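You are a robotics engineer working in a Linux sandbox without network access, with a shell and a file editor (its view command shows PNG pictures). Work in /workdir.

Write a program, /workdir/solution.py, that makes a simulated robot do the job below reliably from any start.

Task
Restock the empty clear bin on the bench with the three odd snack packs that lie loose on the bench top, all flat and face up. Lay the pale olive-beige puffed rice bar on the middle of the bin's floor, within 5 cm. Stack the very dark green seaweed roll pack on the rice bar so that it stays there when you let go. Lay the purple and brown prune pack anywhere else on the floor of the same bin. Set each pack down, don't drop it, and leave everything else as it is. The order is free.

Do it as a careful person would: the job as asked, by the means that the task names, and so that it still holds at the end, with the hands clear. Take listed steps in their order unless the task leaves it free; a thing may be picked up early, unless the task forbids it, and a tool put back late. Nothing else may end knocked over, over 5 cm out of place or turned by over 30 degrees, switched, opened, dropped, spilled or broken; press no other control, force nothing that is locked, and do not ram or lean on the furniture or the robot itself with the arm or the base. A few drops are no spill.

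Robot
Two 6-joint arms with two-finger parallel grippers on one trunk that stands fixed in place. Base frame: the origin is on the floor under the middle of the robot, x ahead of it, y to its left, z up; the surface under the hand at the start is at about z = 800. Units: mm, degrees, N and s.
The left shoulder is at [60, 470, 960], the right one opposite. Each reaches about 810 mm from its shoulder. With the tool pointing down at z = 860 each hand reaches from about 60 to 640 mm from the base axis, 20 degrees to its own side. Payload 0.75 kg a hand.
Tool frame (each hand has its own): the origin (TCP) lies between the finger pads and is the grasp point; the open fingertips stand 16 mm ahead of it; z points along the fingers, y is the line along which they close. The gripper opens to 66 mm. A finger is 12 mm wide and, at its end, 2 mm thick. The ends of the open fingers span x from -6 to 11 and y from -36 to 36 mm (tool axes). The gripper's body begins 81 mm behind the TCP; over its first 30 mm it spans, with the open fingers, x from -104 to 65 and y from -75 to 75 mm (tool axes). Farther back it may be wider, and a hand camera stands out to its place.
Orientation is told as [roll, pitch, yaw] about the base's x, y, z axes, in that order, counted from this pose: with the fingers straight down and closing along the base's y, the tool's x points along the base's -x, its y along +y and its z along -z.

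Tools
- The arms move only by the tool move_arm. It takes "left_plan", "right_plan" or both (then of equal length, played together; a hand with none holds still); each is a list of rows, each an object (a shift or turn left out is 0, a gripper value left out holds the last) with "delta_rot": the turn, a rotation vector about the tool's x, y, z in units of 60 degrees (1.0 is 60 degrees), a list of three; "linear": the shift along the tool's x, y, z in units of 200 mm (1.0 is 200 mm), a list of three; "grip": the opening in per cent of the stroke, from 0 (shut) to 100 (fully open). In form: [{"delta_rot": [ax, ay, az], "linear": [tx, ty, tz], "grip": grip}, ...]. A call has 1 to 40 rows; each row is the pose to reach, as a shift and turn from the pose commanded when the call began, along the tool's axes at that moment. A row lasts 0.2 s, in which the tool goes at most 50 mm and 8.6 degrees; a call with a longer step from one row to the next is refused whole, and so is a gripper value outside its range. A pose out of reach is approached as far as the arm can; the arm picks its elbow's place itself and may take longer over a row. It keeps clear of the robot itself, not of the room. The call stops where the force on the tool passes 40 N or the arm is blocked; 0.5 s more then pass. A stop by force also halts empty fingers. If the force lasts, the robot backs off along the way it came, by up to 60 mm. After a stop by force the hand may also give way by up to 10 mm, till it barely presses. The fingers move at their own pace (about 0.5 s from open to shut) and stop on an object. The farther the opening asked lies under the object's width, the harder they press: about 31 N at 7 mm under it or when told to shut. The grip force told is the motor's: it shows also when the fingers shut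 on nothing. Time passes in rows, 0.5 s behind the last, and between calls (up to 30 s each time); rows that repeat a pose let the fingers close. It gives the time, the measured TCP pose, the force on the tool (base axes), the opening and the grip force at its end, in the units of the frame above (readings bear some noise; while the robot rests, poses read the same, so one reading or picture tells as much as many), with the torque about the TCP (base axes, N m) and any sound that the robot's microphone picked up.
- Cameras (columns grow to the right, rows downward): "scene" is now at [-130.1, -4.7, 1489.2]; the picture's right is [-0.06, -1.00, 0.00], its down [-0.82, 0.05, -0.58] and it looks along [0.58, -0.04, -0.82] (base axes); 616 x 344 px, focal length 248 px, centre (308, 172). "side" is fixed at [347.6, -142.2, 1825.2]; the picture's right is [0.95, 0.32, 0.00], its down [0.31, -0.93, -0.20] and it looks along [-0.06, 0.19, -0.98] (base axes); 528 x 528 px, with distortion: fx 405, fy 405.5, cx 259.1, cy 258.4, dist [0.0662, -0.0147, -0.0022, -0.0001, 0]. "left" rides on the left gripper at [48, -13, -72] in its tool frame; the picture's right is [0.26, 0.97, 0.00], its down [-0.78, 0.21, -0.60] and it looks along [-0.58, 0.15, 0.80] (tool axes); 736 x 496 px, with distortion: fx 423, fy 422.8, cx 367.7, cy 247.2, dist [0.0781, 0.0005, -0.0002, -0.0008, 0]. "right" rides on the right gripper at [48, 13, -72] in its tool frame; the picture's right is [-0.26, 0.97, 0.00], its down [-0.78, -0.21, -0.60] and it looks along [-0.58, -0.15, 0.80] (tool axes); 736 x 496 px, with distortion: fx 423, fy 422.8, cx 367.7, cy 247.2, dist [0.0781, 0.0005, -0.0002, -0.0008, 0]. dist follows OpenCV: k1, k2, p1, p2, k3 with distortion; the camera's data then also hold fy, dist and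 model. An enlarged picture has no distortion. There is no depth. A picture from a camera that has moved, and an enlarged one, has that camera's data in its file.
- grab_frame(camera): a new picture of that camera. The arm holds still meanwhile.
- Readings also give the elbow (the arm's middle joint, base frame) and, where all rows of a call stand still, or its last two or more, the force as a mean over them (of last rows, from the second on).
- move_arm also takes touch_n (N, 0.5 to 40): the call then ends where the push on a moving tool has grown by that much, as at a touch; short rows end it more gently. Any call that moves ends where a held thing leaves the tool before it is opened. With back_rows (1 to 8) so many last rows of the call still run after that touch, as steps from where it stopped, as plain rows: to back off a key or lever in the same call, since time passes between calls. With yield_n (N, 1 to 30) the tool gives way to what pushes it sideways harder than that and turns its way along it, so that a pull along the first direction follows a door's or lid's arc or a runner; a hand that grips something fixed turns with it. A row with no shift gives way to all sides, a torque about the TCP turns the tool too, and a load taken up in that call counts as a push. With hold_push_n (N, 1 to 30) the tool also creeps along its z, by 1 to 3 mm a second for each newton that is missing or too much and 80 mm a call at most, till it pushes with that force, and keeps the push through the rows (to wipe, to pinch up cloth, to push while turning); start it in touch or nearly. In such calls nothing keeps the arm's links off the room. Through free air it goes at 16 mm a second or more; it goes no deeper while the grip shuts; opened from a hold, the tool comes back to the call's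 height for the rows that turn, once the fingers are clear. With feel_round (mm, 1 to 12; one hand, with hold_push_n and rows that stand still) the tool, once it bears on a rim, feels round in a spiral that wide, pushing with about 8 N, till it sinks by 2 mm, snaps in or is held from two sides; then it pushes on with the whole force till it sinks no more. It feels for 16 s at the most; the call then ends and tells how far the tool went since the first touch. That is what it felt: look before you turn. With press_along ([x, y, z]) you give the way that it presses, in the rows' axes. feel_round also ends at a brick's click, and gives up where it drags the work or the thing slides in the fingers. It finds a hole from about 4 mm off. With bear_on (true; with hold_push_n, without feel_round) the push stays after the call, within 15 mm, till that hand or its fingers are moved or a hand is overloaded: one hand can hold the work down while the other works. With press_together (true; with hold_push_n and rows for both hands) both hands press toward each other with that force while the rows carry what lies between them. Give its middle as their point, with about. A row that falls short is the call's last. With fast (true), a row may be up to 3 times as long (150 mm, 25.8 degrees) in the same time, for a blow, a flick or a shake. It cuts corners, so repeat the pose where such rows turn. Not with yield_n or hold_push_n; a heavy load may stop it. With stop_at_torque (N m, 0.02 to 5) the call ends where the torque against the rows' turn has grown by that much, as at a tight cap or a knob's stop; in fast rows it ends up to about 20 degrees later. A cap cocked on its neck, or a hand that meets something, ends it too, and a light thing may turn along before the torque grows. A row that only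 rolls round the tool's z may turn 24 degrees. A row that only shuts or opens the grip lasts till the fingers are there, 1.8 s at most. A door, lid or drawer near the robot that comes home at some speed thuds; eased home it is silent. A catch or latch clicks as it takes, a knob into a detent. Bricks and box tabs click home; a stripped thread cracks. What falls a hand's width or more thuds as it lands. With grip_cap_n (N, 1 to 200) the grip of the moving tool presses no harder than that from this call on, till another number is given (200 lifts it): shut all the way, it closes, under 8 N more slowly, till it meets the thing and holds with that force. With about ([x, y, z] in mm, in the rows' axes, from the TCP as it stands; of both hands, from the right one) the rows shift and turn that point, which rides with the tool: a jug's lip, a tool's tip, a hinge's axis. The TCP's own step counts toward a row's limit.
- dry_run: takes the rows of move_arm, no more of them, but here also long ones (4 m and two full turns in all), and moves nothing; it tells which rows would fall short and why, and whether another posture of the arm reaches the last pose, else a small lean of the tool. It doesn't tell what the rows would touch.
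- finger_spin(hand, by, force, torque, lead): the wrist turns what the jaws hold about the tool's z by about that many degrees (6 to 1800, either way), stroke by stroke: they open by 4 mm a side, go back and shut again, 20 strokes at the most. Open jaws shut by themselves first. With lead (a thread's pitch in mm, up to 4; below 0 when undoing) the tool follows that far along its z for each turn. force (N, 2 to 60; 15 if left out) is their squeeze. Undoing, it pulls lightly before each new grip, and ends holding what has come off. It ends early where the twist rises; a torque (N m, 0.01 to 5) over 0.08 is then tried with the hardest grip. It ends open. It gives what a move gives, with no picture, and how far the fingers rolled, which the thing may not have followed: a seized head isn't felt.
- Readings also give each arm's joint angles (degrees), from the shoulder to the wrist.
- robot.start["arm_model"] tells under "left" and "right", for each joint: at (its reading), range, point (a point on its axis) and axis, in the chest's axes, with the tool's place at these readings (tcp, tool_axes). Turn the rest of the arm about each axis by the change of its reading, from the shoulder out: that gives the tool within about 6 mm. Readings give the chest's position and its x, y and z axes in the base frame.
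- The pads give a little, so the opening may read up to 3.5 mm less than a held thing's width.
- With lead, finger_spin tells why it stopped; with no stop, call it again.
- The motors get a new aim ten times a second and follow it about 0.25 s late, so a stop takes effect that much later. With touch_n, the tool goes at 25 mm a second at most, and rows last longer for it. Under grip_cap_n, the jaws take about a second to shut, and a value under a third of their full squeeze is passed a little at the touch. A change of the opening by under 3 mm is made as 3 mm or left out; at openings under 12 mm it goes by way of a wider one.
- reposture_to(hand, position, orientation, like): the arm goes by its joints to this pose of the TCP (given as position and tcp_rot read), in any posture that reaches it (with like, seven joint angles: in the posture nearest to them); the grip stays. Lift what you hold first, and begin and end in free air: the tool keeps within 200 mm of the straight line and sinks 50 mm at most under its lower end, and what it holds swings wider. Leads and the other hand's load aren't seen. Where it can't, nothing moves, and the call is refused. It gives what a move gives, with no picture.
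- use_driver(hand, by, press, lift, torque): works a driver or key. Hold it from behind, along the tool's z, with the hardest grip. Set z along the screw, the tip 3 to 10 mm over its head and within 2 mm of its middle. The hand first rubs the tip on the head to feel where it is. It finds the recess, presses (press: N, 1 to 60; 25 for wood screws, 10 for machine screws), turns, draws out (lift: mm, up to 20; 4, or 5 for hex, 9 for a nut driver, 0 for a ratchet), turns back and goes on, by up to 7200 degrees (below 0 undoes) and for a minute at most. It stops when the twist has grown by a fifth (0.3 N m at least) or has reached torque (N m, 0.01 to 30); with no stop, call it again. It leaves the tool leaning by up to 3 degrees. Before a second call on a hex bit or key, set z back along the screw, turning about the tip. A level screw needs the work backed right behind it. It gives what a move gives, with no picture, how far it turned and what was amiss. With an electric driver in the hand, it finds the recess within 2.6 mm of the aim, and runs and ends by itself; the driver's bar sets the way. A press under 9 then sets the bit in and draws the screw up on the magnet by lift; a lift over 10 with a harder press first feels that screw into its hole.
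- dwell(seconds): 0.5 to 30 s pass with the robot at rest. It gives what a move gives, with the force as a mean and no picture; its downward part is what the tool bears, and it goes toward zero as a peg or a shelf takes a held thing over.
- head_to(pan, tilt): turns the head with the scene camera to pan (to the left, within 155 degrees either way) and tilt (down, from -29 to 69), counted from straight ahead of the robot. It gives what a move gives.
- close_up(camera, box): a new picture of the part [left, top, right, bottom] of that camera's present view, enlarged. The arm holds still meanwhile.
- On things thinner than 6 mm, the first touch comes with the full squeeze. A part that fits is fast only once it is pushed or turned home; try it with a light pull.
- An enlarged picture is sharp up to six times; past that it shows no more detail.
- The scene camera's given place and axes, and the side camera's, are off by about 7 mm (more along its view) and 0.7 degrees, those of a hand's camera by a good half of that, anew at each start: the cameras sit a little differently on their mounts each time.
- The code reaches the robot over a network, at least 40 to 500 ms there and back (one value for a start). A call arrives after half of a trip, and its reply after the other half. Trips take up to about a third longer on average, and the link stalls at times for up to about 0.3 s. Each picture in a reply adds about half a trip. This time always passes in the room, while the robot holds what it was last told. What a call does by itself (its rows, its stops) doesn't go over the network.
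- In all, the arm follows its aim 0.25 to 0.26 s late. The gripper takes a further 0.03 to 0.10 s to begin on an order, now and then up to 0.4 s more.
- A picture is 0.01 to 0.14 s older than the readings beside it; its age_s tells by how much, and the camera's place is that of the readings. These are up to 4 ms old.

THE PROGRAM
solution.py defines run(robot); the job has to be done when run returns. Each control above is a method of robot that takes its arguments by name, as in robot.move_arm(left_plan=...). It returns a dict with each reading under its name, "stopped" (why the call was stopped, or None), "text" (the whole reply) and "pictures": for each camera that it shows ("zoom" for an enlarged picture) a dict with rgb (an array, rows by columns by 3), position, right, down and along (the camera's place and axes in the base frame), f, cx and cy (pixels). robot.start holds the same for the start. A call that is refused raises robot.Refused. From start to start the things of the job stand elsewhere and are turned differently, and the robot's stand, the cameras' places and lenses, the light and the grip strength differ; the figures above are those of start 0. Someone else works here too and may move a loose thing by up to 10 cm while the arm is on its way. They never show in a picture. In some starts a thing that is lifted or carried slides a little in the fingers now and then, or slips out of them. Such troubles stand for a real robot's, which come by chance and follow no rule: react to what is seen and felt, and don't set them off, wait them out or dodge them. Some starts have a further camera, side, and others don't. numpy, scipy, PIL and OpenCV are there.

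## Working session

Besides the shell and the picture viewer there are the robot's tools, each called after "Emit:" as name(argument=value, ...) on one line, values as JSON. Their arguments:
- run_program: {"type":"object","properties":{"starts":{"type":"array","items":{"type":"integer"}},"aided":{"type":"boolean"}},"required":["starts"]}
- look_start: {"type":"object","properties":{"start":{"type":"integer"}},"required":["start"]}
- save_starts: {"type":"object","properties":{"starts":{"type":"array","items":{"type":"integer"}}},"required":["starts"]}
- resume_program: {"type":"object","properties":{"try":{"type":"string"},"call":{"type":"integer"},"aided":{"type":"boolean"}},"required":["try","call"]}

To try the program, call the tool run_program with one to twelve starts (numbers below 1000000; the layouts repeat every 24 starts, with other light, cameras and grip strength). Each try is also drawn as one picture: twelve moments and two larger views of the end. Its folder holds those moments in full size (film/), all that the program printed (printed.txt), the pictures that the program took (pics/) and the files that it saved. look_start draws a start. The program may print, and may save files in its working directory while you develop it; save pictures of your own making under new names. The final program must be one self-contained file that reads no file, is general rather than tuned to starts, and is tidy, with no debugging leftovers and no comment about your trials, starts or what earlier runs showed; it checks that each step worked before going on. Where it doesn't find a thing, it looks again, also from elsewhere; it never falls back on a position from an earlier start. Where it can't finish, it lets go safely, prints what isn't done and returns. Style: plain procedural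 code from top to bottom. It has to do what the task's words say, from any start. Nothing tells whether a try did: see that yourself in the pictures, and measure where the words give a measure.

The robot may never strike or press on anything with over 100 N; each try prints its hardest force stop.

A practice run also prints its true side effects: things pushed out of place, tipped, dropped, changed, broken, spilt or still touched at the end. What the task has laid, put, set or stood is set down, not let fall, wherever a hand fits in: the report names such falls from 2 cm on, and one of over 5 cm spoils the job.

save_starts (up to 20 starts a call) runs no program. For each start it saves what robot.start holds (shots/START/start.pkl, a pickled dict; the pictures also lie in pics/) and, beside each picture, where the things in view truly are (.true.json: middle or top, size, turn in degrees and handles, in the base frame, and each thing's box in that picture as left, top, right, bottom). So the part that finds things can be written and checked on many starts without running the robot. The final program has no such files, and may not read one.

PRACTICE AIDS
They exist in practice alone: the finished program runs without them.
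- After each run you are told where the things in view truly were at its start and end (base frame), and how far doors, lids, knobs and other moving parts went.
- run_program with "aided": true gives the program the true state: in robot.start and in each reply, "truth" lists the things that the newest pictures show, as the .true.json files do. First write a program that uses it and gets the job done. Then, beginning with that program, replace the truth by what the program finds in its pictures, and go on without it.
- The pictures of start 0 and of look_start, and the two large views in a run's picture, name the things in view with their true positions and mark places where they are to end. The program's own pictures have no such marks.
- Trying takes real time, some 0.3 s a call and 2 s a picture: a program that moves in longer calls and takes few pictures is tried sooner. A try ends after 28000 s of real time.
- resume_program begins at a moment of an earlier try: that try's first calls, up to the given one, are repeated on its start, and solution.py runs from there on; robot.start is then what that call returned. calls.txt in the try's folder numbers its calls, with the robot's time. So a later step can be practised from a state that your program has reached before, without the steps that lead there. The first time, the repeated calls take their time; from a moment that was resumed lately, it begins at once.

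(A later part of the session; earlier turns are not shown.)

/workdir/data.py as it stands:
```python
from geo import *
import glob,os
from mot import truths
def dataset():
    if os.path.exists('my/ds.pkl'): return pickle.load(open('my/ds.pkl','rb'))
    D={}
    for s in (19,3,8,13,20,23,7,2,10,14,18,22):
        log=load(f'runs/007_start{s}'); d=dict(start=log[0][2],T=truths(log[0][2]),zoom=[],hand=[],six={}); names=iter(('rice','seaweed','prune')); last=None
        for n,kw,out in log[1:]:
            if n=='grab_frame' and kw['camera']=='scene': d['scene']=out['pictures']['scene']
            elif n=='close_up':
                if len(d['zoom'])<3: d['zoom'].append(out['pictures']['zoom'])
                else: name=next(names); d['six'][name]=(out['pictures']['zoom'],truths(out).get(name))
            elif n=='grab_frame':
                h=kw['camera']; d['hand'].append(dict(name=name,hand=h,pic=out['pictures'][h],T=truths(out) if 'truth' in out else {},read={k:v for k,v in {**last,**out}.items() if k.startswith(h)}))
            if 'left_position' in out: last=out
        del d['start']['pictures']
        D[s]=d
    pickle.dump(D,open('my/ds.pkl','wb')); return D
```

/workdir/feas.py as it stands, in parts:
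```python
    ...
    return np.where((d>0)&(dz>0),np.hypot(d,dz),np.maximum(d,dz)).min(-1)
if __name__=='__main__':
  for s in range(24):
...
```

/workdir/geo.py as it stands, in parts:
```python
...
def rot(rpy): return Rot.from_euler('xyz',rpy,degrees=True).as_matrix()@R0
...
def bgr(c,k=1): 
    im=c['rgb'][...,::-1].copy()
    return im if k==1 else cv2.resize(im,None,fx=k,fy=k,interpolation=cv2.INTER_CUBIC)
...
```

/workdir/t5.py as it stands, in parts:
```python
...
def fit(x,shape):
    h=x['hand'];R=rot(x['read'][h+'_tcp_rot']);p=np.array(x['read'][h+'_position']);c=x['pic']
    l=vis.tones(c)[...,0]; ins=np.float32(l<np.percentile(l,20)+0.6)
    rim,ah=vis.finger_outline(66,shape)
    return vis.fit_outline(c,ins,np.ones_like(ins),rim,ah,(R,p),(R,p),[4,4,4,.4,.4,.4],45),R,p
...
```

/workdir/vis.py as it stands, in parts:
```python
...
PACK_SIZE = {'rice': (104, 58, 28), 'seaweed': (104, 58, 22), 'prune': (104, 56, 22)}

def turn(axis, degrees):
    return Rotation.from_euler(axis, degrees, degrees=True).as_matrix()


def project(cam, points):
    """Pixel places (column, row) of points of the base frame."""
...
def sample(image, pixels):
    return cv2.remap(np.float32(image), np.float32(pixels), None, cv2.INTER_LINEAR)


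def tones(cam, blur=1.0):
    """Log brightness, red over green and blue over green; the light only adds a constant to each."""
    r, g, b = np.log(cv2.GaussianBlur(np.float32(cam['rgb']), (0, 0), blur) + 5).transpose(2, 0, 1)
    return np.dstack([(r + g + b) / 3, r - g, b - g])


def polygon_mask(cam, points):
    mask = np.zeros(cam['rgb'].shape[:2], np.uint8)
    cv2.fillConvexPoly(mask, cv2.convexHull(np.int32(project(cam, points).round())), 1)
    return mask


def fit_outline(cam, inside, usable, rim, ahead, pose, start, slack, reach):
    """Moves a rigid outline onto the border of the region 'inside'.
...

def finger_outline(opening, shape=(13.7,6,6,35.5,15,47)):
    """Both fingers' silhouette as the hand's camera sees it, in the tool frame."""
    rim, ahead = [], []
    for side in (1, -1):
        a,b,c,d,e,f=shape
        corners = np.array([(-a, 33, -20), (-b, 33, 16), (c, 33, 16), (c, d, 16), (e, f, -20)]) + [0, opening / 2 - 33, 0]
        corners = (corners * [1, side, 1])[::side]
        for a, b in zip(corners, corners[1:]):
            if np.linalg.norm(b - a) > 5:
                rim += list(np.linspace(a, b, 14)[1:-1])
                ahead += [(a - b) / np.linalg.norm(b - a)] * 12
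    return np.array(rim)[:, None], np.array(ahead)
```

View /workdir/my/a.png

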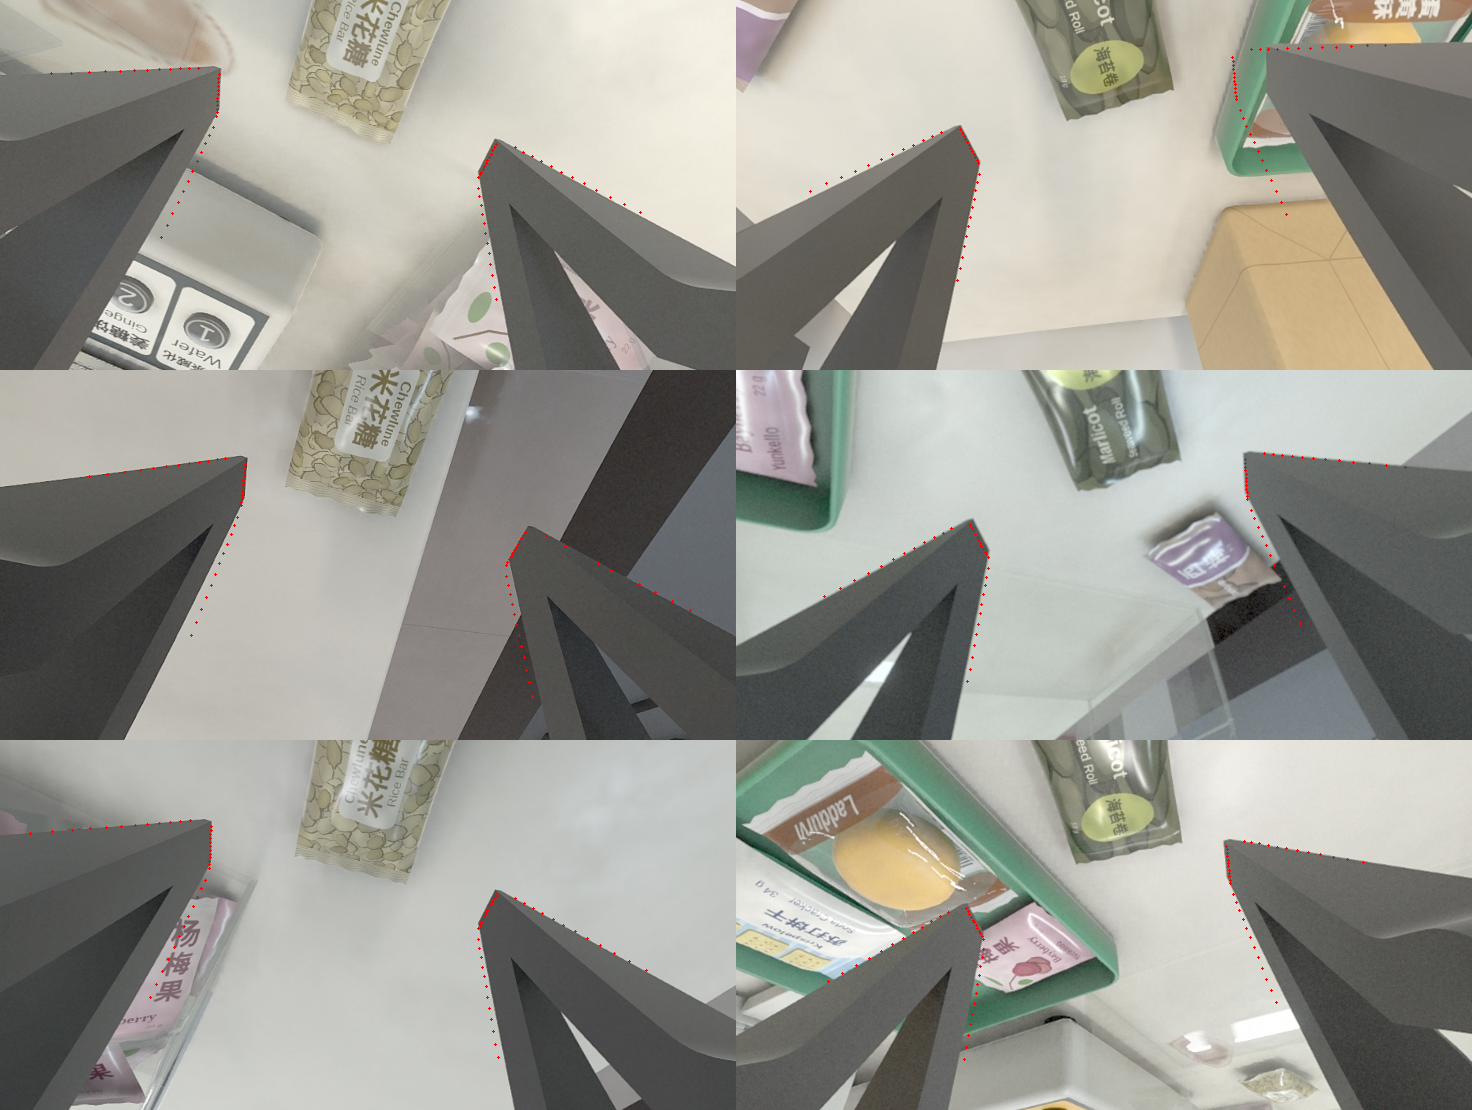

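```bash
cd /workdir; cat > t6.py <<'E'
from data import *
import vis
from scipy.optimize import least_squares
D=dataset()
cams=[]
for s in D:
  for h in('left','right'):
    xs=[x for x in D[s]['hand'] if x['hand']==h]
    sg=1 if h=='left' else -1
    c=dict(xs[0]['pic']); c['rgb']=np.max([x['pic']['rgb'] for x in xs],0)
    c.update(position=np.array([48,-13.*sg,-72]),right=np.array([.256*sg,.967,0]),down=np.array([-.775,.205*sg,-.598]),along=np.array([-.577,.153*sg,.802]))
    cams.append(c)
def fit(c,shape):
    l=vis.tones(c)[...,0]; ins=np.float32(l<np.percentile(l,20)+0.7)
    rim,ah=vis.finger_outline(66,shape); P=(np.eye(3),np.zeros(3))
    return vis.fit_outline(c,ins,np.ones_like(ins),rim,ah,P,P,[5,5,5,.5,.5,.5],50)
def outl(sh):
    # 8 params: inner edge far pt(x,y), tip -x, tip +x, tip outer y, outer far (x,y), tip inner y
    a,ay,b,c,d,e,f,ty=sh
    return np.array([(-a,ay,-20),(-b,ty,16),(c,ty,16),(c,d,16),(e,f,-20)])
shape=(11.5,6,6,35.5,15,47)
obs=[];poses=[]
for c in cams:
    (R,p),q,v=fit(c,shape); poses.append(np.r_[p,Rot.from_matrix(R).as_rotvec(degrees=True)])
    l=vis.tones(c,0.8)[...,0]; o=[]
    for side in(1,-1):
        C=outl((11.5,33,6,6,35.5,15,47,33))*[1,side,1]
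        for k in(0,1,3):
            a,b=vis.project(c,C[k:k+2]@R.T+p); n=np.array([a[1]-b[1],b[0]-a[0]]);n/=np.linalg.norm(n)
            for t in np.linspace(.15,.85,12):
                L=a+(b-a)*t+np.arange(-10,10.1,.5)[:,None]*n
                pr=vis.sample(np.exp(l),L[None])[0]; g=np.abs(np.gradient(pr)); i=g.argmax()
                if g[i]>5 and 1<i<39: o.append((side,k,*(L[i-2:i+3]*g[i-2:i+3,None]).sum(0)/g[i-2:i+3].sum()))
    obs.append(np.array(o))
def res(x):
    sh=x[:8];out=[]
    for i,(c,o) in enumerate(zip(cams,obs)):
        q=x[8+6*i:14+6*i];R=Rot.from_rotvec(q[3:],degrees=True).as_matrix()
        for side in(1,-1):
            U=vis.project(c,outl(sh)*[1,side,1]@R.T+q[:3])
            for k in(0,1,3):
                m=(o[:,0]==side)&(o[:,1]==k);a,b=U[k:k+2];n=np.array([a[1]-b[1],b[0]-a[0]]);n/=np.linalg.norm(n)
                out.append((o[m,2:]-a)@n/2)
        out.append(q/[4,4,4,.4,.4,.4])
    out.append([(sh[7]-33)*20,(sh[2]-6)*2,(sh[3]-6)*2,(sh[1]-33)*1,(sh[5]-14)/3])
    return np.concatenate(out)
x=np.r_[11.5,33,6,6,35.5,15,47,33,np.ravel(poses)]
r=least_squares(res,x,loss='soft_l1',max_nfev=25)
np.set_printoptions(suppress=True)
print(r.x[:8].round(2),np.median(np.abs(r.fun))*2); Q=r.x[8:].reshape(-1,6);print(Q.mean(0).round(2),Q.std(0).round(2)); print(Q[:8].round(1))
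E
time python t6.py
```

```text
[16.35 36.31  4.04  5.88 35.52 13.1  51.6  33.  ] 0.1592957876980787
[ 1.54  0.58  0.21 -0.01 -0.    0.  ] [3.27 2.39 3.67 0.11 0.11 0.14]
[[-2.2  0.6  4.8  0.   0.  -0.1]
 [ 1.   2.4 -0.1 -0.1 -0.  -0. ]
 [ 1.9 -3.5 -3.9 -0.1 -0.1  0.3]
 [-0.7  2.   1.   0.2 -0.1 -0.1]
 [-0.5  3.9  7.   0.1  0.1 -0. ]
 [ 2.9  3.3 -2.   0.2 -0.  -0.1]
 [ 0.5 -2.6  5.  -0.1 -0.   0.3]
 [ 7.2  3.9 -2.1 -0.2  0.3 -0.1]]
real	0m8.907s
user	0m10.108s
sys	0m0.284s
```

```bash
cd /workdir; python - <<'E'
s=open('vis.py').read()
s=s[:s.index('def finger_outline')]
s+='''def finger_corners(opening, side):
    corners = np.array([(-14.8, 36.3, -20), (-2.5, 33, 16), (7.4, 33, 16), (7.4, 35.5, 16), (14.7, 51.6, -20)])
    return ((corners + [0, opening / 2 - 33, 0]) * [1, side, 1])[::side]


def finger_outline(opening):
    """Both fingers' silhouette as the hand's camera sees it, in the tool frame."""
    rim, ahead = [], []
    for side in (1, -1):
        corners = finger_corners(opening, side)
        for a, b in zip(corners, corners[1:]):
            if np.linalg.norm(b - a) > 5:
                rim += list(np.linspace(a, b, 14)[1:-1])
                ahead += [(a - b) / np.linalg.norm(b - a)] * 12
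    return np.array(rim)[:, None], np.array(ahead)


def pillow(name, u, v):
    """Points on a pack's upper face, in its own frame; u and v run from -1 to 1."""
    length, width, height = PACK_SIZE[name]
    rise = np.maximum(1 - np.abs(u / 0.88) ** 3, 0) ** 0.75 * (1 - np.abs(v) ** 2.5) ** 0.6
    return np.stack([u * (length / 2 - 0.7), v * (width / 2 - 1.2 * (1 - u * u)), rise * height / 2], -1)


def pack_outline(name):
    long, short = np.linspace(-0.95, 0.95, 22), np.linspace(-0.9, 0.9, 12)
    u = np.r_[long, np.ones(12), -long, -np.ones(12)][:, None]
    v = np.r_[-np.ones(22), short, np.ones(22), -short][:, None]
    inward = np.array([1, 0.93, 0.85, 0.75, 0.6])
    end = np.abs(u) == 1
    upper = pillow(name, u * np.where(end, inward, 1), v * np.where(end, 1, inward))
    ahead = np.repeat([(1, 0, 0), (0, 1, 0), (-1, 0, 0), (0, -1, 0)], [22, 12, 22, 12], 0)
    return np.concatenate([upper, upper * [1, 1, -1]], 1), ahead


def print_regions(name, u, v):
    """Where a pack's two main colours lie, for places u, v (mm) on it."""
    body = (np.abs(u) < 51) & (np.abs(v) < 27)
    mark = {'rice': (np.abs(u) < 20) & (np.abs(v) < 13), 'seaweed': np.hypot((u - 28) / 12, v / 17) < 1,
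            'prune': (u > 6) & (u < 45)}[name]
    return body & ~mark, body & mark


def search_pack(cam, usable, name, low, high, z):
    """Best match of a pack's colours with its middle between the corners low and high: score, x, y, yaw."""
    xs, ys = np.arange(low[0] - 66, high[0] + 67, 3.0), np.arange(low[1] - 66, high[1] + 67, 3.0)
    grid = np.stack(np.broadcast_arrays(xs[None], ys[:, None], z + PACK_SIZE[name][2] / 4), -1)
    pixels = project(cam, grid)
    seen = np.float32(sample(usable, pixels) > 0.9)
    if seen.sum() < 300:
        return 0.0, low[0], low[1], 0.0
    colours = sample(tones(cam, 1.2 * cam['f'] / np.linalg.norm(grid.mean((0, 1)) - cam['position'])), pixels)
    shown = colours[seen > 0]
    colours -= np.median(shown[shown[:, 0] >= np.percentile(shown[:, 0], 60)], 0)
    likes = [np.float32(seen * np.exp(-0.5 * (((colours - mean) / spread) ** 2).sum(-1) / 2))
             for mean, spread in PRINT[name]]
    x, y = np.meshgrid(np.arange(-66, 67, 3.0), np.arange(-66, 67, 3.0))
    best = (0.0, low[0], low[1], 0.0)
    for yaw in range(0, 360, 8):
        u, v = np.tensordot(turn('z', -yaw)[:2, :2], [x, y], 1)
        main, mark = print_regions(name, u, v)
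        ring = (np.abs(u) < 62) & (np.abs(v) < 39) & ~((np.abs(u) < 54) & (np.abs(v) < 31))
        total = lambda image, region: cv2.matchTemplate(image, np.float32(region), cv2.TM_CCORR)
        score = ((total(likes[0], main) + total(likes[1], mark))
                 / (0.75 * total(seen, main | mark) + 0.25 * (main | mark).sum())
                 - 0.5 * total(likes[0], ring) / (total(seen, ring) + 20))
        row, column = np.unravel_index(score.argmax(), score.shape)
        best = max(best, (float(score.max()), xs[column + 22], ys[row + 22], float(yaw)))
    return best


def fit_pack(cam, usable, name, pose, slack):
    """Fits a pack's outline, telling it from what lies around it by the colours of this very picture."""
    rim, ahead = pack_outline(name)
    cells = np.int32(np.clip((tones(cam, 1.5) - [1.5, -1.2, -1.4]) / [0.2, 0.06, 0.06], 0, 39)) @ [1600, 40, 1]
    start = pose
    for margin in (8, 3):
        scale = cam['f'] / ((pose[1] - cam['position']) @ cam['along'])
        mask = polygon_mask(cam, rim.reshape(-1, 3) @ pose[0].T + pose[1])
        depth = (cv2.distanceTransform(mask, cv2.DIST_L2, 3) - cv2.distanceTransform(1 - mask, cv2.DIST_L2, 3)) / scale
        own, other = [ndimage.gaussian_filter(np.bincount(cells[zone & (usable > 0)], minlength=64000)
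                                              .reshape(40, 40, 40) / (zone.sum() + 1.0), 0.8).ravel()
                      for zone in (depth > margin / 2, (depth < -margin / 2) & (depth > -20))]
        inside = ((own + 1e-7) / (own + other + 2e-7))[cells]
        pose, fit, shown = fit_outline(cam, inside, usable, rim, ahead, pose, start, slack, int(margin * scale) + 6)
    return pose, fit, shown
'''
s=s.replace("\n\ndef turn(","""PRINT = {'rice': (((-0.5, 0.03, -0.33), (0.35, 0.07, 0.1)), ((-0.25, 0.02, -0.12), (0.35, 0.07, 0.12))),
         'seaweed': (((-1.4, -0.08, -0.28), (0.45, 0.08, 0.14)), ((-0.9, -0.12, -0.8), (0.45, 0.1, 0.3))),
         'prune': (((-0.8, 0.28, -0.16), (0.4, 0.12, 0.12)), ((-0.7, 0.22, 0.33), (0.4, 0.12, 0.15)))}


def turn(""",1)
open('vis.py','w').write(s)
E
cat > t7.py <<'E'
from data import *
import vis,time,sys
D=dataset()
def handcam(s,h):
    xs=[x for x in D[s]['hand'] if x['hand']==h]
    sg=1 if h=='left' else -1
    c=dict(xs[0]['pic']); c['rgb']=np.max([x['pic']['rgb'] for x in xs],0)
    c.update(position=np.array([48,-13.*sg,-72]),right=np.array([.256*sg,.967,0]),down=np.array([-.775,.205*sg,-.598]),along=np.array([-.577,.153*sg,.802]))
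    l=vis.tones(c)[...,0]; ins=np.float32(l<np.percentile(l,20)+0.7)
    rim,ah=vis.finger_outline(66); P=(np.eye(3),np.zeros(3))
    (R,p),q,v=vis.fit_outline(c,ins,np.ones_like(ins),rim,ah,P,P,[5,5,5,.3,.3,.3],50)
    c['position']=(c['position']-p)@R
    for k in('right','down','along'): c[k]=c[k]@R
    us=np.ones(l.shape,np.uint8)
    for side in(1,-1):
        C=vis.finger_corners(66,side)[::side]; C=np.vstack([C,C[1]+(C[0]-C[1])*1.7,C[3]+(C[4]-C[3])*2.1])
        us&=1-cv2.dilate(vis.polygon_mask(c,C),np.ones((7,7)))
    return c,us,q
def world(c,x):
    h=x['hand'];R=rot(x['read'][h+'_tcp_rot']);p=np.array(x['read'][h+'_position'])
    return dict(c,rgb=x['pic']['rgb'],position=R@c['position']+p,**{k:R@c[k] for k in('right','down','along')}),R,p
def draw(c,name,pose,us=None):
    im=(255*(bgr(c)/255.)**0.7).astype(np.uint8)
    if us is not None: im[us==0,0]=120
    rim,_=vis.pack_outline(name)
    for u in vis.project(c,rim[:,0]@pose[0].T+pose[1]): cv2.circle(im,np.int32(u.round()),2,(0,0,255),-1)
    return im
stats={}
def gather(c,us,name,pose,tag):
    u,v=np.meshgrid(np.linspace(-.97,.97,34),np.linspace(-.9,.9,18)); P=vis.pillow(name,u,v)
    px=vis.project(c,P@pose[0].T+pose[1]); T=vis.tones(c,1.2*c['f']/np.linalg.norm(pose[1]-c['position'])); F=vis.sample(T,px); ok=vis.sample(us,px)>.9
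    G=np.stack(np.broadcast_arrays(pose[1][0]+np.arange(-110,110,3.)[None],pose[1][1]+np.arange(-110,110,3.)[:,None],815),-1); g=vis.project(c,G)
    B=vis.sample(T,g)[vis.sample(us,g)>.9]; B=np.median(B[B[:,0]>=np.percentile(B[:,0],60)],0)
    for k,m in enumerate(vis.print_regions(name,P[...,0],P[...,1])): stats.setdefault((name,k,tag),[]).append(F[m&ok]-B)
if __name__=='__main__':
  ims=[]
  for s in D:
    cal={h:handcam(s,h) for h in('left','right')}
    for i,x in enumerate(D[s]['hand']):
        c0,us,q=cal[x['hand']];c,R,p=world(c0,x);name=x['name'];t=x['T'].get(name) or D[s]['T'][name]
        t0=time.time()
        sc,X,Y,yaw=vis.search_pack(c,us,name,np.array(t[:2])-45,np.array(t[:2])+45,t[2]);t1=time.time()
        pose,fit,shown=vis.fit_pack(c,us,name,(vis.turn('z',yaw),np.array([X,Y,t[2]])),[15,15,8,4,4,10])
        e=Rot.from_matrix(pose[0]@vis.turn('z',-t[3])).as_rotvec(degrees=True)
        print(s if i==0 else '  ',name[0],f'{sc:.2f} {fit:.2f} {shown:.2f}',(pose[1]-t[:3]).round(0),e.round(0),end='\n' if i%3==2 else ' | ')
        if fit>.8 and sc>.4: gather(c,us,name,pose,'hand')
        if s in map(int,sys.argv[1:]): ims.append(cv2.resize(draw(c,name,pose,us)[:360,120:620],None,fx=.6,fy=.6,interpolation=cv2.INTER_AREA))
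    for name,(c,t) in D[s]['six'].items():
        us=np.ones(c['rgb'].shape[:2],np.uint8)
        sc,X,Y,yaw=vis.search_pack(c,us,name,np.array(t[:2])-45,np.array(t[:2])+45,t[2])
        pose,fit,shown=vis.fit_pack(c,us,name,(vis.turn('z',yaw),np.array([X,Y,t[2]])),[15,15,.1,.5,.5,10]); gather(c,us,name,pose,'scene')
        print('   S',f'{sc:.2f} {fit:.2f}',(pose[1]-t[:3]).round(0)[:2],end='')
    print()
  print(t1-t0,time.time()-t1)
  for k in sorted(stats): a=np.vstack(stats[k]); print(k,np.median(a,0).round(2),(np.subtract(*np.percentile(a,[84,16],axis=0))/2).round(2))
  cv2.imwrite('my/a.png',grid(ims,6))
E
time python t7.py 20 2 3 13
```

```text
19 r 0.56 0.98 0.72 [ 6. -8. -1.] [-1. -1.  2.] |    r 0.55 1.00 0.75 [ 4. -8. -2.] [-1. -1.  2.] |    r 0.52 0.89 0.81 [  6. -11.  -3.] [ 2. -0.  2.]
   s 0.60 1.00 0.72 [ 9. 11.  5.] [-1. -2.  4.] |    s 0.57 1.00 0.75 [ 6. 11.  2.] [-1. -2.  4.] |    s 0.52 0.98 0.79 [ 7. 10.  1.] [-1. -1.  4.]
   p 0.44 0.90 0.62 [ 6. -9.  3.] [-1.  0.  2.] |    p 0.45 0.93 0.66 [ 4. -4.  2.] [-2. -0.  3.] |    p 0.43 0.96 0.66 [ 2. -7.  1.] [-3. -1.  3.]
   S 0.61 0.94 [ 10. -10.]   S 0.69 1.00 [ 4. -6.]   S 0.56 1.00 [ 3. -4.]
3 r 0.59 1.00 0.72 [6. 7. 0.] [ 1. -1.  2.] |    r 0.54 0.98 0.82 [ 9. 10. -1.] [-1.  1.  2.] |    r 0.34 0.93 0.22 [11.  9. -3.] [  -2.   -2. -178.]
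   s 0.63 1.00 0.65 [-4.  8.  7.] [-0.  0. -6.] |    s 0.60 1.00 0.71 [-3.  5.  4.] [-0.  0. -6.] |    s 0.60 1.00 0.74 [-2.  3.  2.] [-1. -0. -6.]
   p 0.53 0.98 0.68 [-9.  4.  3.] [ 1.  1. -6.] |    p 0.51 0.98 0.74 [-7.  1.  1.] [ 1.  0. -6.] |    p 0.46 0.94 0.78 [-6. -1.  1.] [ 1.  1. -7.]
   S 0.60 0.94 [-20.  -8.]   S 0.64 1.00 [-17.  -3.]   S 0.63 1.00 [-15.  -4.]
8 r 0.53 1.00 0.69 [ 4.  2. -4.] [ 1. -1. -5.] |    r 0.47 0.98 0.78 [ 7. -1. -4.] [ 2.  1. -5.] |    r 0.42 1.00 0.76 [ 2. -1. -2.] [ 0. -2. -6.]
   s 0.35 1.00 0.60 [-3. -6. -6.] [ 1. -1.  4.] |    s 0.34 0.96 0.66 [-3. -3. -5.] [ 0. -0.  4.] |    s 0.33 0.96 0.72 [-3. -2. -4.] [-1. -1.  4.]
   p 0.52 1.00 0.68 [ 3. -6.  3.] [-2.  0.  3.] |    p 0.40 0.97 0.49 [ 4. -6.  4.] [-2. -0.  3.] |    p 0.36 1.00 0.46 [ 4. -5.  2.] [-2. -1.  3.]
   S 0.58 0.99 [-8.  3.]   S 0.64 0.99 [-14.   5.]   S 0.57 1.00 [-15.   6.]
13 r 0.60 1.00 0.69 [ 3.  3. -3.] [ 1. -1. -5.] |    r 0.56 1.00 0.72 [ 2.  1. -3.] [ 2. -1. -5.] |    r 0.52 0.98 0.74 [ 2.  1. -4.] [ 2. -1. -5.]
   s 0.58 1.00 0.65 [-5. -6. -3.] [-1.  1.  1.] |    s 0.54 1.00 0.74 [-3. -8. -3.] [-0.  2.  1.] |    s 0.51 0.94 0.79 [ -1. -10.  -4.] [0. 3. 1.]
   p 0.39 0.94 0.53 [ -6. -13.   1.] [-0.  2.  1.] |    p 0.39 0.97 0.57 [ -2. -11.  -3.] [-0.  1.  0.] |    p 0.39 0.93 0.63 [  0. -11.  -2.] [-1.  2. -0.]
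   S 0.53 0.91 [-0.  6.]   S 0.68 1.00 [2. 3.]   S 0.58 1.00 [1. 2.]
20 r 0.54 1.00 0.69 [ 4. -1. -1.] [ 1. -0. -4.] |    r 0.51 0.88 0.74 [ 2. -1. -1.] [ 0. -0. -4.] |    r 0.54 0.90 0.88 [ 5. -3. -1.] [ 1. -0. -4.]
   s 0.41 1.00 0.68 [ 7.  1. -4.] [ 1. -2.  3.] |    s 0.38 1.00 0.72 [ 4.  2. -4.] [ 1. -3.  3.] |    s 0.37 1.00 0.76 [ 0.  4. -5.] [ 1. -5.  3.]
   p 0.32 1.00 0.63 [ 9.  0. -4.] [-1. -1.  3.] |    p 0.37 1.00 0.72 [ 4.  0. -5.] [ 0. -3.  3.] |    p 0.37 0.92 0.75 [ 2.  1. -5.] [ 1. -4.  2.]
   S 0.63 0.99 [ 4. 10.]   S 0.64 1.00 [-7.  4.]   S 0.55 1.00 [-5.  5.]
23 r 0.53 0.95 0.63 [ 0. -3. -3.] [1. 0. 0.] |    r 0.48 1.00 0.69 [ 1. -1. -2.] [1. 0. 0.] |    r 0.27 1.00 0.18 [ 0.  0. -1.] [ 0. -0.  2.]
   s 0.62 1.00 0.66 [ 4. -3.  7.] [-1. -1.  1.] |    s 0.61 1.00 0.71 [ 4. -0.  3.] [-1.  0.  1.] |    s 0.58 1.00 0.74 [ 4.  2. -3.] [-1. -2.  1.]
   p 0.56 1.00 0.72 [ 5. -3.  3.] [-0. -0.  0.] |    p 0.54 1.00 0.74 [ 3. -1.  2.] [-0. -1.  1.] |    p 0.51 1.00 0.75 [ 3. -0.  1.] [-1. -1.  1.]
   S 0.60 0.93 [-1.  1.]   S 0.66 1.00 [-1.  5.]   S 0.53 1.00 [1. 6.]
7 r 0.54 1.00 0.68 [ 1.  4. -2.] [   1.    1. -175.] |    r 0.48 1.00 0.71 [ 1.  3. -3.] [-0. -1.  5.] |    r 0.45 0.98 0.74 [ 1.  2. -2.] [ 1. -1.  5.]
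   s 0.62 1.00 0.72 [ 8. -6. -1.] [-2. -0.  0.] |    s 0.58 1.00 0.74 [ 6. -4. -2.] [-3. -0.  1.] |    s 0.56 1.00 0.75 [ 4. -3. -2.] [-3. -0.  1.]
   p 0.56 1.00 0.68 [ 2. -2.  7.] [-1. -1.  1.] |    p 0.54 1.00 0.71 [1. 1. 3.] [-1. -1.  1.] |    p 0.51 1.00 0.72 [1. 2. 2.] [-1. -1.  2.]
   S 0.61 0.99 [-5.  4.]   S 0.62 1.00 [-3.  3.]   S 0.57 0.99 [-1.  3.]
2 r 0.51 1.00 0.68 [-5. -5. -2.] [-0.  1. -0.] |    r 0.48 1.00 0.72 [-4. -1. -1.] [-2.  1.  1.] |    r 0.43 0.98 0.76 [-3.  1. -1.] [-3.  1.  1.]
   s 0.51 1.00 0.69 [-2.  3. -2.] [ 1.  0. -1.] |    s 0.51 1.00 0.75 [-0.  2. -2.] [ 1.  1. -1.] |    s 0.49 0.98 0.79 [ 1.  4. -2.] [-1.  0. -1.]
   p 0.52 1.00 0.79 [-1. -7.  4.] [ 1.  2. -2.] |    p 0.49 1.00 0.87 [-0. -5.  3.] [ 0.  1. -2.] |    p 0.46 0.98 0.94 [ 1. -5.  2.] [ 0.  1. -2.]
   S 0.59 1.00 [25. 11.]   S 0.62 1.00 [16.  8.]   S 0.57 0.96 [15.  9.]
10 r 0.48 1.00 0.66 [  3. -10.  -2.] [   2.   -1. -178.] |    r 0.44 1.00 0.69 [ 2. -8. -2.] [   2.   -2. -178.] |    r 0.39 1.00 0.72 [ 2. -7. -2.] [   3.   -3. -178.]
   s 0.48 1.00 0.68 [-15.   4.   1.] [ 1.  0. -7.] |    s 0.46 1.00 0.69 [-11.   1.   0.] [ 2.  1. -8.] |    s 0.43 0.96 0.71 [-7. -1. -0.] [ 2.  2. -8.]
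   p 0.47 0.95 0.85 [ 9. 14. 10.] [ 0.  2. -7.] |    p 0.43 0.98 0.84 [10.  6.  6.] [ 1.  2. -8.] |    p 0.40 0.92 0.56 [-11. -34.   5.] [  2.   3. 171.]
   S 0.62 0.99 [-10.   2.]   S 0.64 0.84 [-14.   3.]   S 0.56 0.99 [-13.   5.]
14 r 0.49 1.00 0.59 [0. 6. 5.] [ 0.  0. -2.] |    r 0.46 1.00 0.63 [ 1.  3. -1.] [ -2.   1. 179.] |    r 0.44 0.96 0.66 [ 1.  2. -2.] [ -3.   0. 179.]
   s 0.46 1.00 0.66 [-1.  3. -3.] [ 1. -1.  1.] |    s 0.46 0.98 0.71 [ 0.  2. -3.] [ 0. -2.  1.] |    s 0.44 0.90 0.74 [ 0.  3. -2.] [-0. -2.  1.]
   p 0.48 0.98 0.68 [-1. -0.  4.] [-1.  1.  1.] |    p 0.45 1.00 0.71 [-1. -0.  1.] [-0.  1.  1.] |    p 0.40 1.00 0.78 [2. 3. 1.] [-1.  0.  0.]
   S 0.62 0.96 [0. 3.]   S 0.61 0.99 [-6.  6.]   S 0.56 0.96 [-6.  7.]
18 r 0.57 0.98 0.63 [ 1. -7.  5.] [-1.  1.  1.] |    r 0.55 1.00 0.69 [ 1. -3. -1.] [ 0. -0.  0.] |    r 0.51 0.98 0.72 [ 0. -2. -1.] [ 1. -0. -0.]
   s 0.31 1.00 0.65 [ 1.  1. -6.] [-0.  0. -2.] |    s 0.33 1.00 0.72 [-1.  2. -6.] [-1. -1. -2.] |    s 0.32 1.00 0.75 [-3.  3. -6.] [-1. -1. -2.]
   p 0.37 0.93 0.63 [ 2. -4. -2.] [-1. -0. -3.] |    p 0.38 0.83 0.79 [ 1.  4. -3.] [-4. -1. -3.] |    p 0.34 0.14 0.75 [-21.   2.   1.] [-0. -0. 41.]
   S 0.63 0.76 [ 6. -6.]   S 0.59 0.97 [ 10. -13.]   S 0.62 0.82 [  6. -13.]
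22 r 0.49 1.00 0.65 [-10.  -6.  -1.] [  -0.    0. -177.] |    r 0.46 1.00 0.71 [-7. -2. -1.] [  -1.   -1. -176.] |    r 0.41 0.98 0.74 [-5. -1. -1.] [  -2.   -2. -176.]
   s 0.58 1.00 0.65 [ 1. -2.  0.] [-1. -1.  1.] |    s 0.58 1.00 0.71 [ 2. -0. -2.] [-1. -1.  1.] |    s 0.55 1.00 0.74 [ 4.  0. -2.] [-1. -0.  1.]
   p 0.54 1.00 0.63 [-0. -3.  6.] [-0.  0.  1.] |    p 0.52 1.00 0.68 [ 0. -1.  3.] [-1.  0.  1.] |    p 0.49 1.00 0.69 [ 0. -0.  2.] [-1.  0.  1.]
   S 0.63 0.99 [ 8. -9.]   S 0.71 0.99 [ 10. -15.]   S 0.60 1.00 [  8. -16.]
0.0887758731842041 0.4646918773651123
('prune', 0, 'hand') [-0.69  0.15 -0.06] [0.26 0.06 0.07]
('prune', 0, 'scene') [-0.67  0.15 -0.07] [0.26 0.06 0.07]
('prune', 1, 'hand') [-0.58  0.16  0.24] [0.24 0.08 0.09]
('prune', 1, 'scene') [-0.62  0.19  0.3 ] [0.24 0.08 0.09]
('rice', 0, 'hand') [-0.55  0.02 -0.2 ] [0.16 0.03 0.06]
('rice', 0, 'scene') [-0.43  0.04 -0.21] [0.15 0.02 0.08]
('rice', 1, 'hand') [-0.32 -0.02 -0.03] [0.23 0.03 0.06]
('rice', 1, 'scene') [-0.15 -0.   -0.04] [0.15 0.02 0.04]
('seaweed', 0, 'hand') [-1.1  -0.04 -0.17] [0.31 0.03 0.08]
('seaweed', 0, 'scene') [-1.18 -0.05 -0.19] [0.31 0.03 0.08]
('seaweed', 1, 'hand') [-0.81 -0.06 -0.57] [0.26 0.02 0.17]
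('seaweed', 1, 'scene') [-0.82 -0.07 -0.62] [0.24 0.02 0.12]
real	0m24.568s
user	0m23.446s
sys	0m1.208s
```

View /workdir/my/a.png

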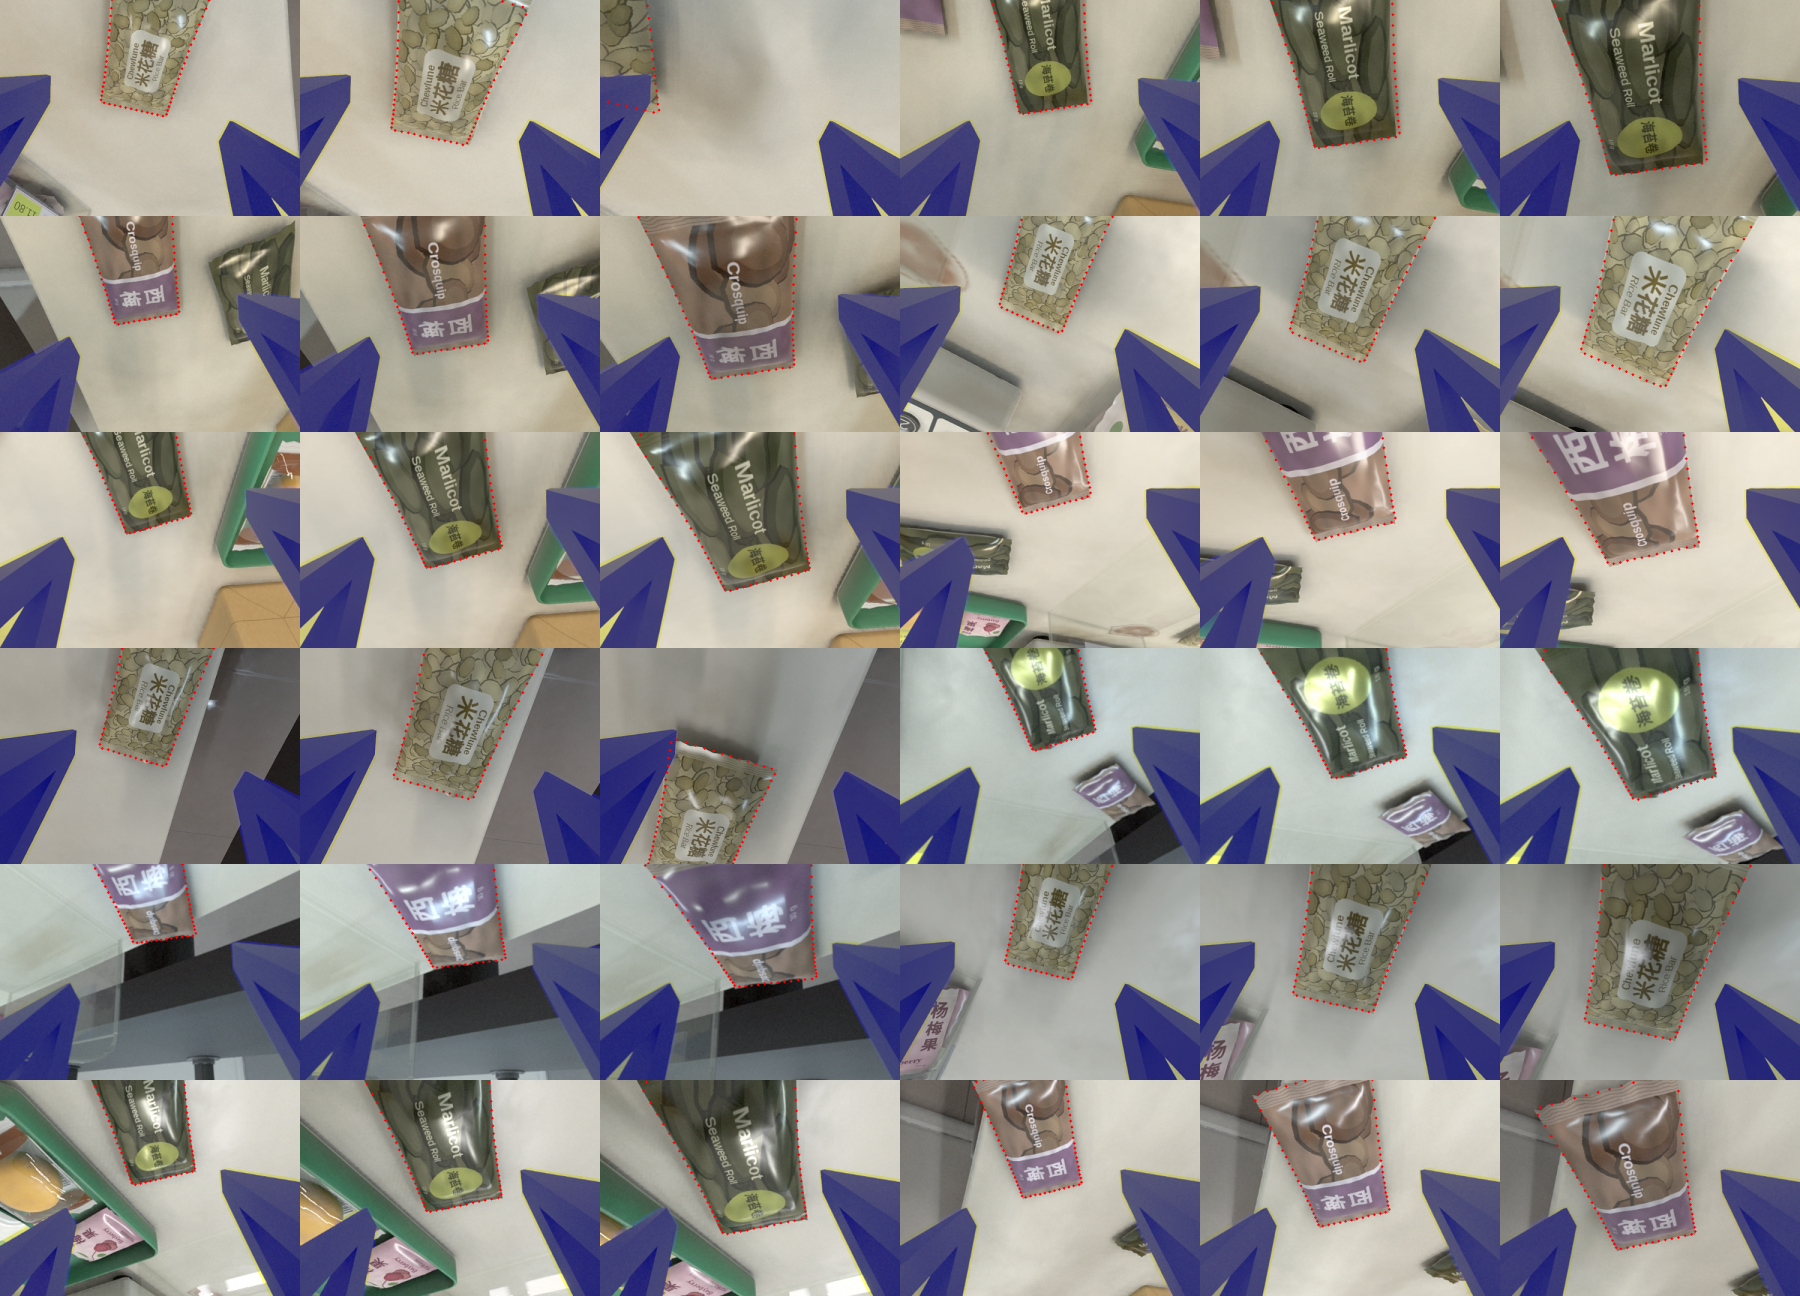

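```bash
cd /workdir; python - <<'E'
s=open('vis.py').read()
a=s.index("PRINT = ");b=s.index("\n\n\ndef turn(")
s=s[:a]+"""PRINT = {'rice': (((-0.5, 0.03, -0.22), (0.25, 0.04, 0.07)), ((-0.25, -0.01, -0.04), (0.25, 0.04, 0.07))),
         'seaweed': (((-1.15, -0.05, -0.18), (0.35, 0.04, 0.09)), ((-0.8, -0.07, -0.6), (0.35, 0.05, 0.2))),
         'prune': (((-0.68, 0.16, -0.07), (0.3, 0.06, 0.08)), ((-0.6, 0.18, 0.27), (0.3, 0.08, 0.11)))}"""+s[b:]
open('vis.py','w').write(s)
E
python t7.py 10 18 | awk '{print}' | cut -c1-200 | grep -E "^(10|18) " -A2; cat > t8.py <<'E'
from data import *
import vis
D=dataset()
ims=[]
for s in(19,13,2,14,18,10):
    c=D[s]['zoom'][2]; l=vis.tones(c,0.7)[...,0]; r=cv2.GaussianBlur(l,(0,0),6)
    im=np.clip(128+(l-r)*900,0,255).astype(np.uint8)[:,150:470]
    ims.append(cv2.resize(im,None,fx=1.7,fy=1.7,interpolation=cv2.INTER_CUBIC))
cv2.imwrite('my/b.png',grid(ims,3))
E
python t8.py
```

```text
10 r 0.58 1.00 0.66 [  3. -10.  -2.] [   2.   -1. -178.] |    r 0.54 1.00 0.69 [ 2. -8. -2.] [-2. -2.  2.] |    r 0.48 1.00 0.72 [ 2. -7. -2.] [   3.   -3. -178.]
   s 0.51 1.00 0.68 [-15.   4.   1.] [ 1.  0. -7.] |    s 0.48 1.00 0.69 [-11.   1.   0.] [ 2.  1. -8.] |    s 0.44 0.98 0.71 [-7. -1.  1.] [ 1.  2. -7.]
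   p 0.54 0.86 0.96 [10. 16.  9.] [-0.  3. -7.] |    p 0.53 0.98 0.85 [10.  6.  6.] [ 1.  2. -8.] |    p 0.47 0.99 0.99 [12.  3.  5.] [ 2.  4. -9.]
--
18 r 0.60 0.98 0.63 [ 1. -7.  5.] [-1.  1.  1.] |    r 0.58 1.00 0.69 [ 1. -3. -1.] [ 0. -0.  0.] |    r 0.56 0.98 0.72 [ 0. -2. -1.] [ 1. -0. -0.]
   s 0.36 1.00 0.65 [ 1.  1. -6.] [-0.  0. -2.] |    s 0.37 1.00 0.72 [-1.  2. -6.] [-1. -1. -2.] |    s 0.35 1.00 0.75 [-3.  3. -6.] [-1. -1. -2.]
   p 0.43 0.93 0.63 [ 2. -4. -2.] [-1. -0. -3.] |    p 0.38 0.83 0.79 [ 1.  4. -3.] [-4. -1. -3.] |    p 0.34 0.14 0.75 [-21.   2.   1.] [-0. -0. 41.]
```

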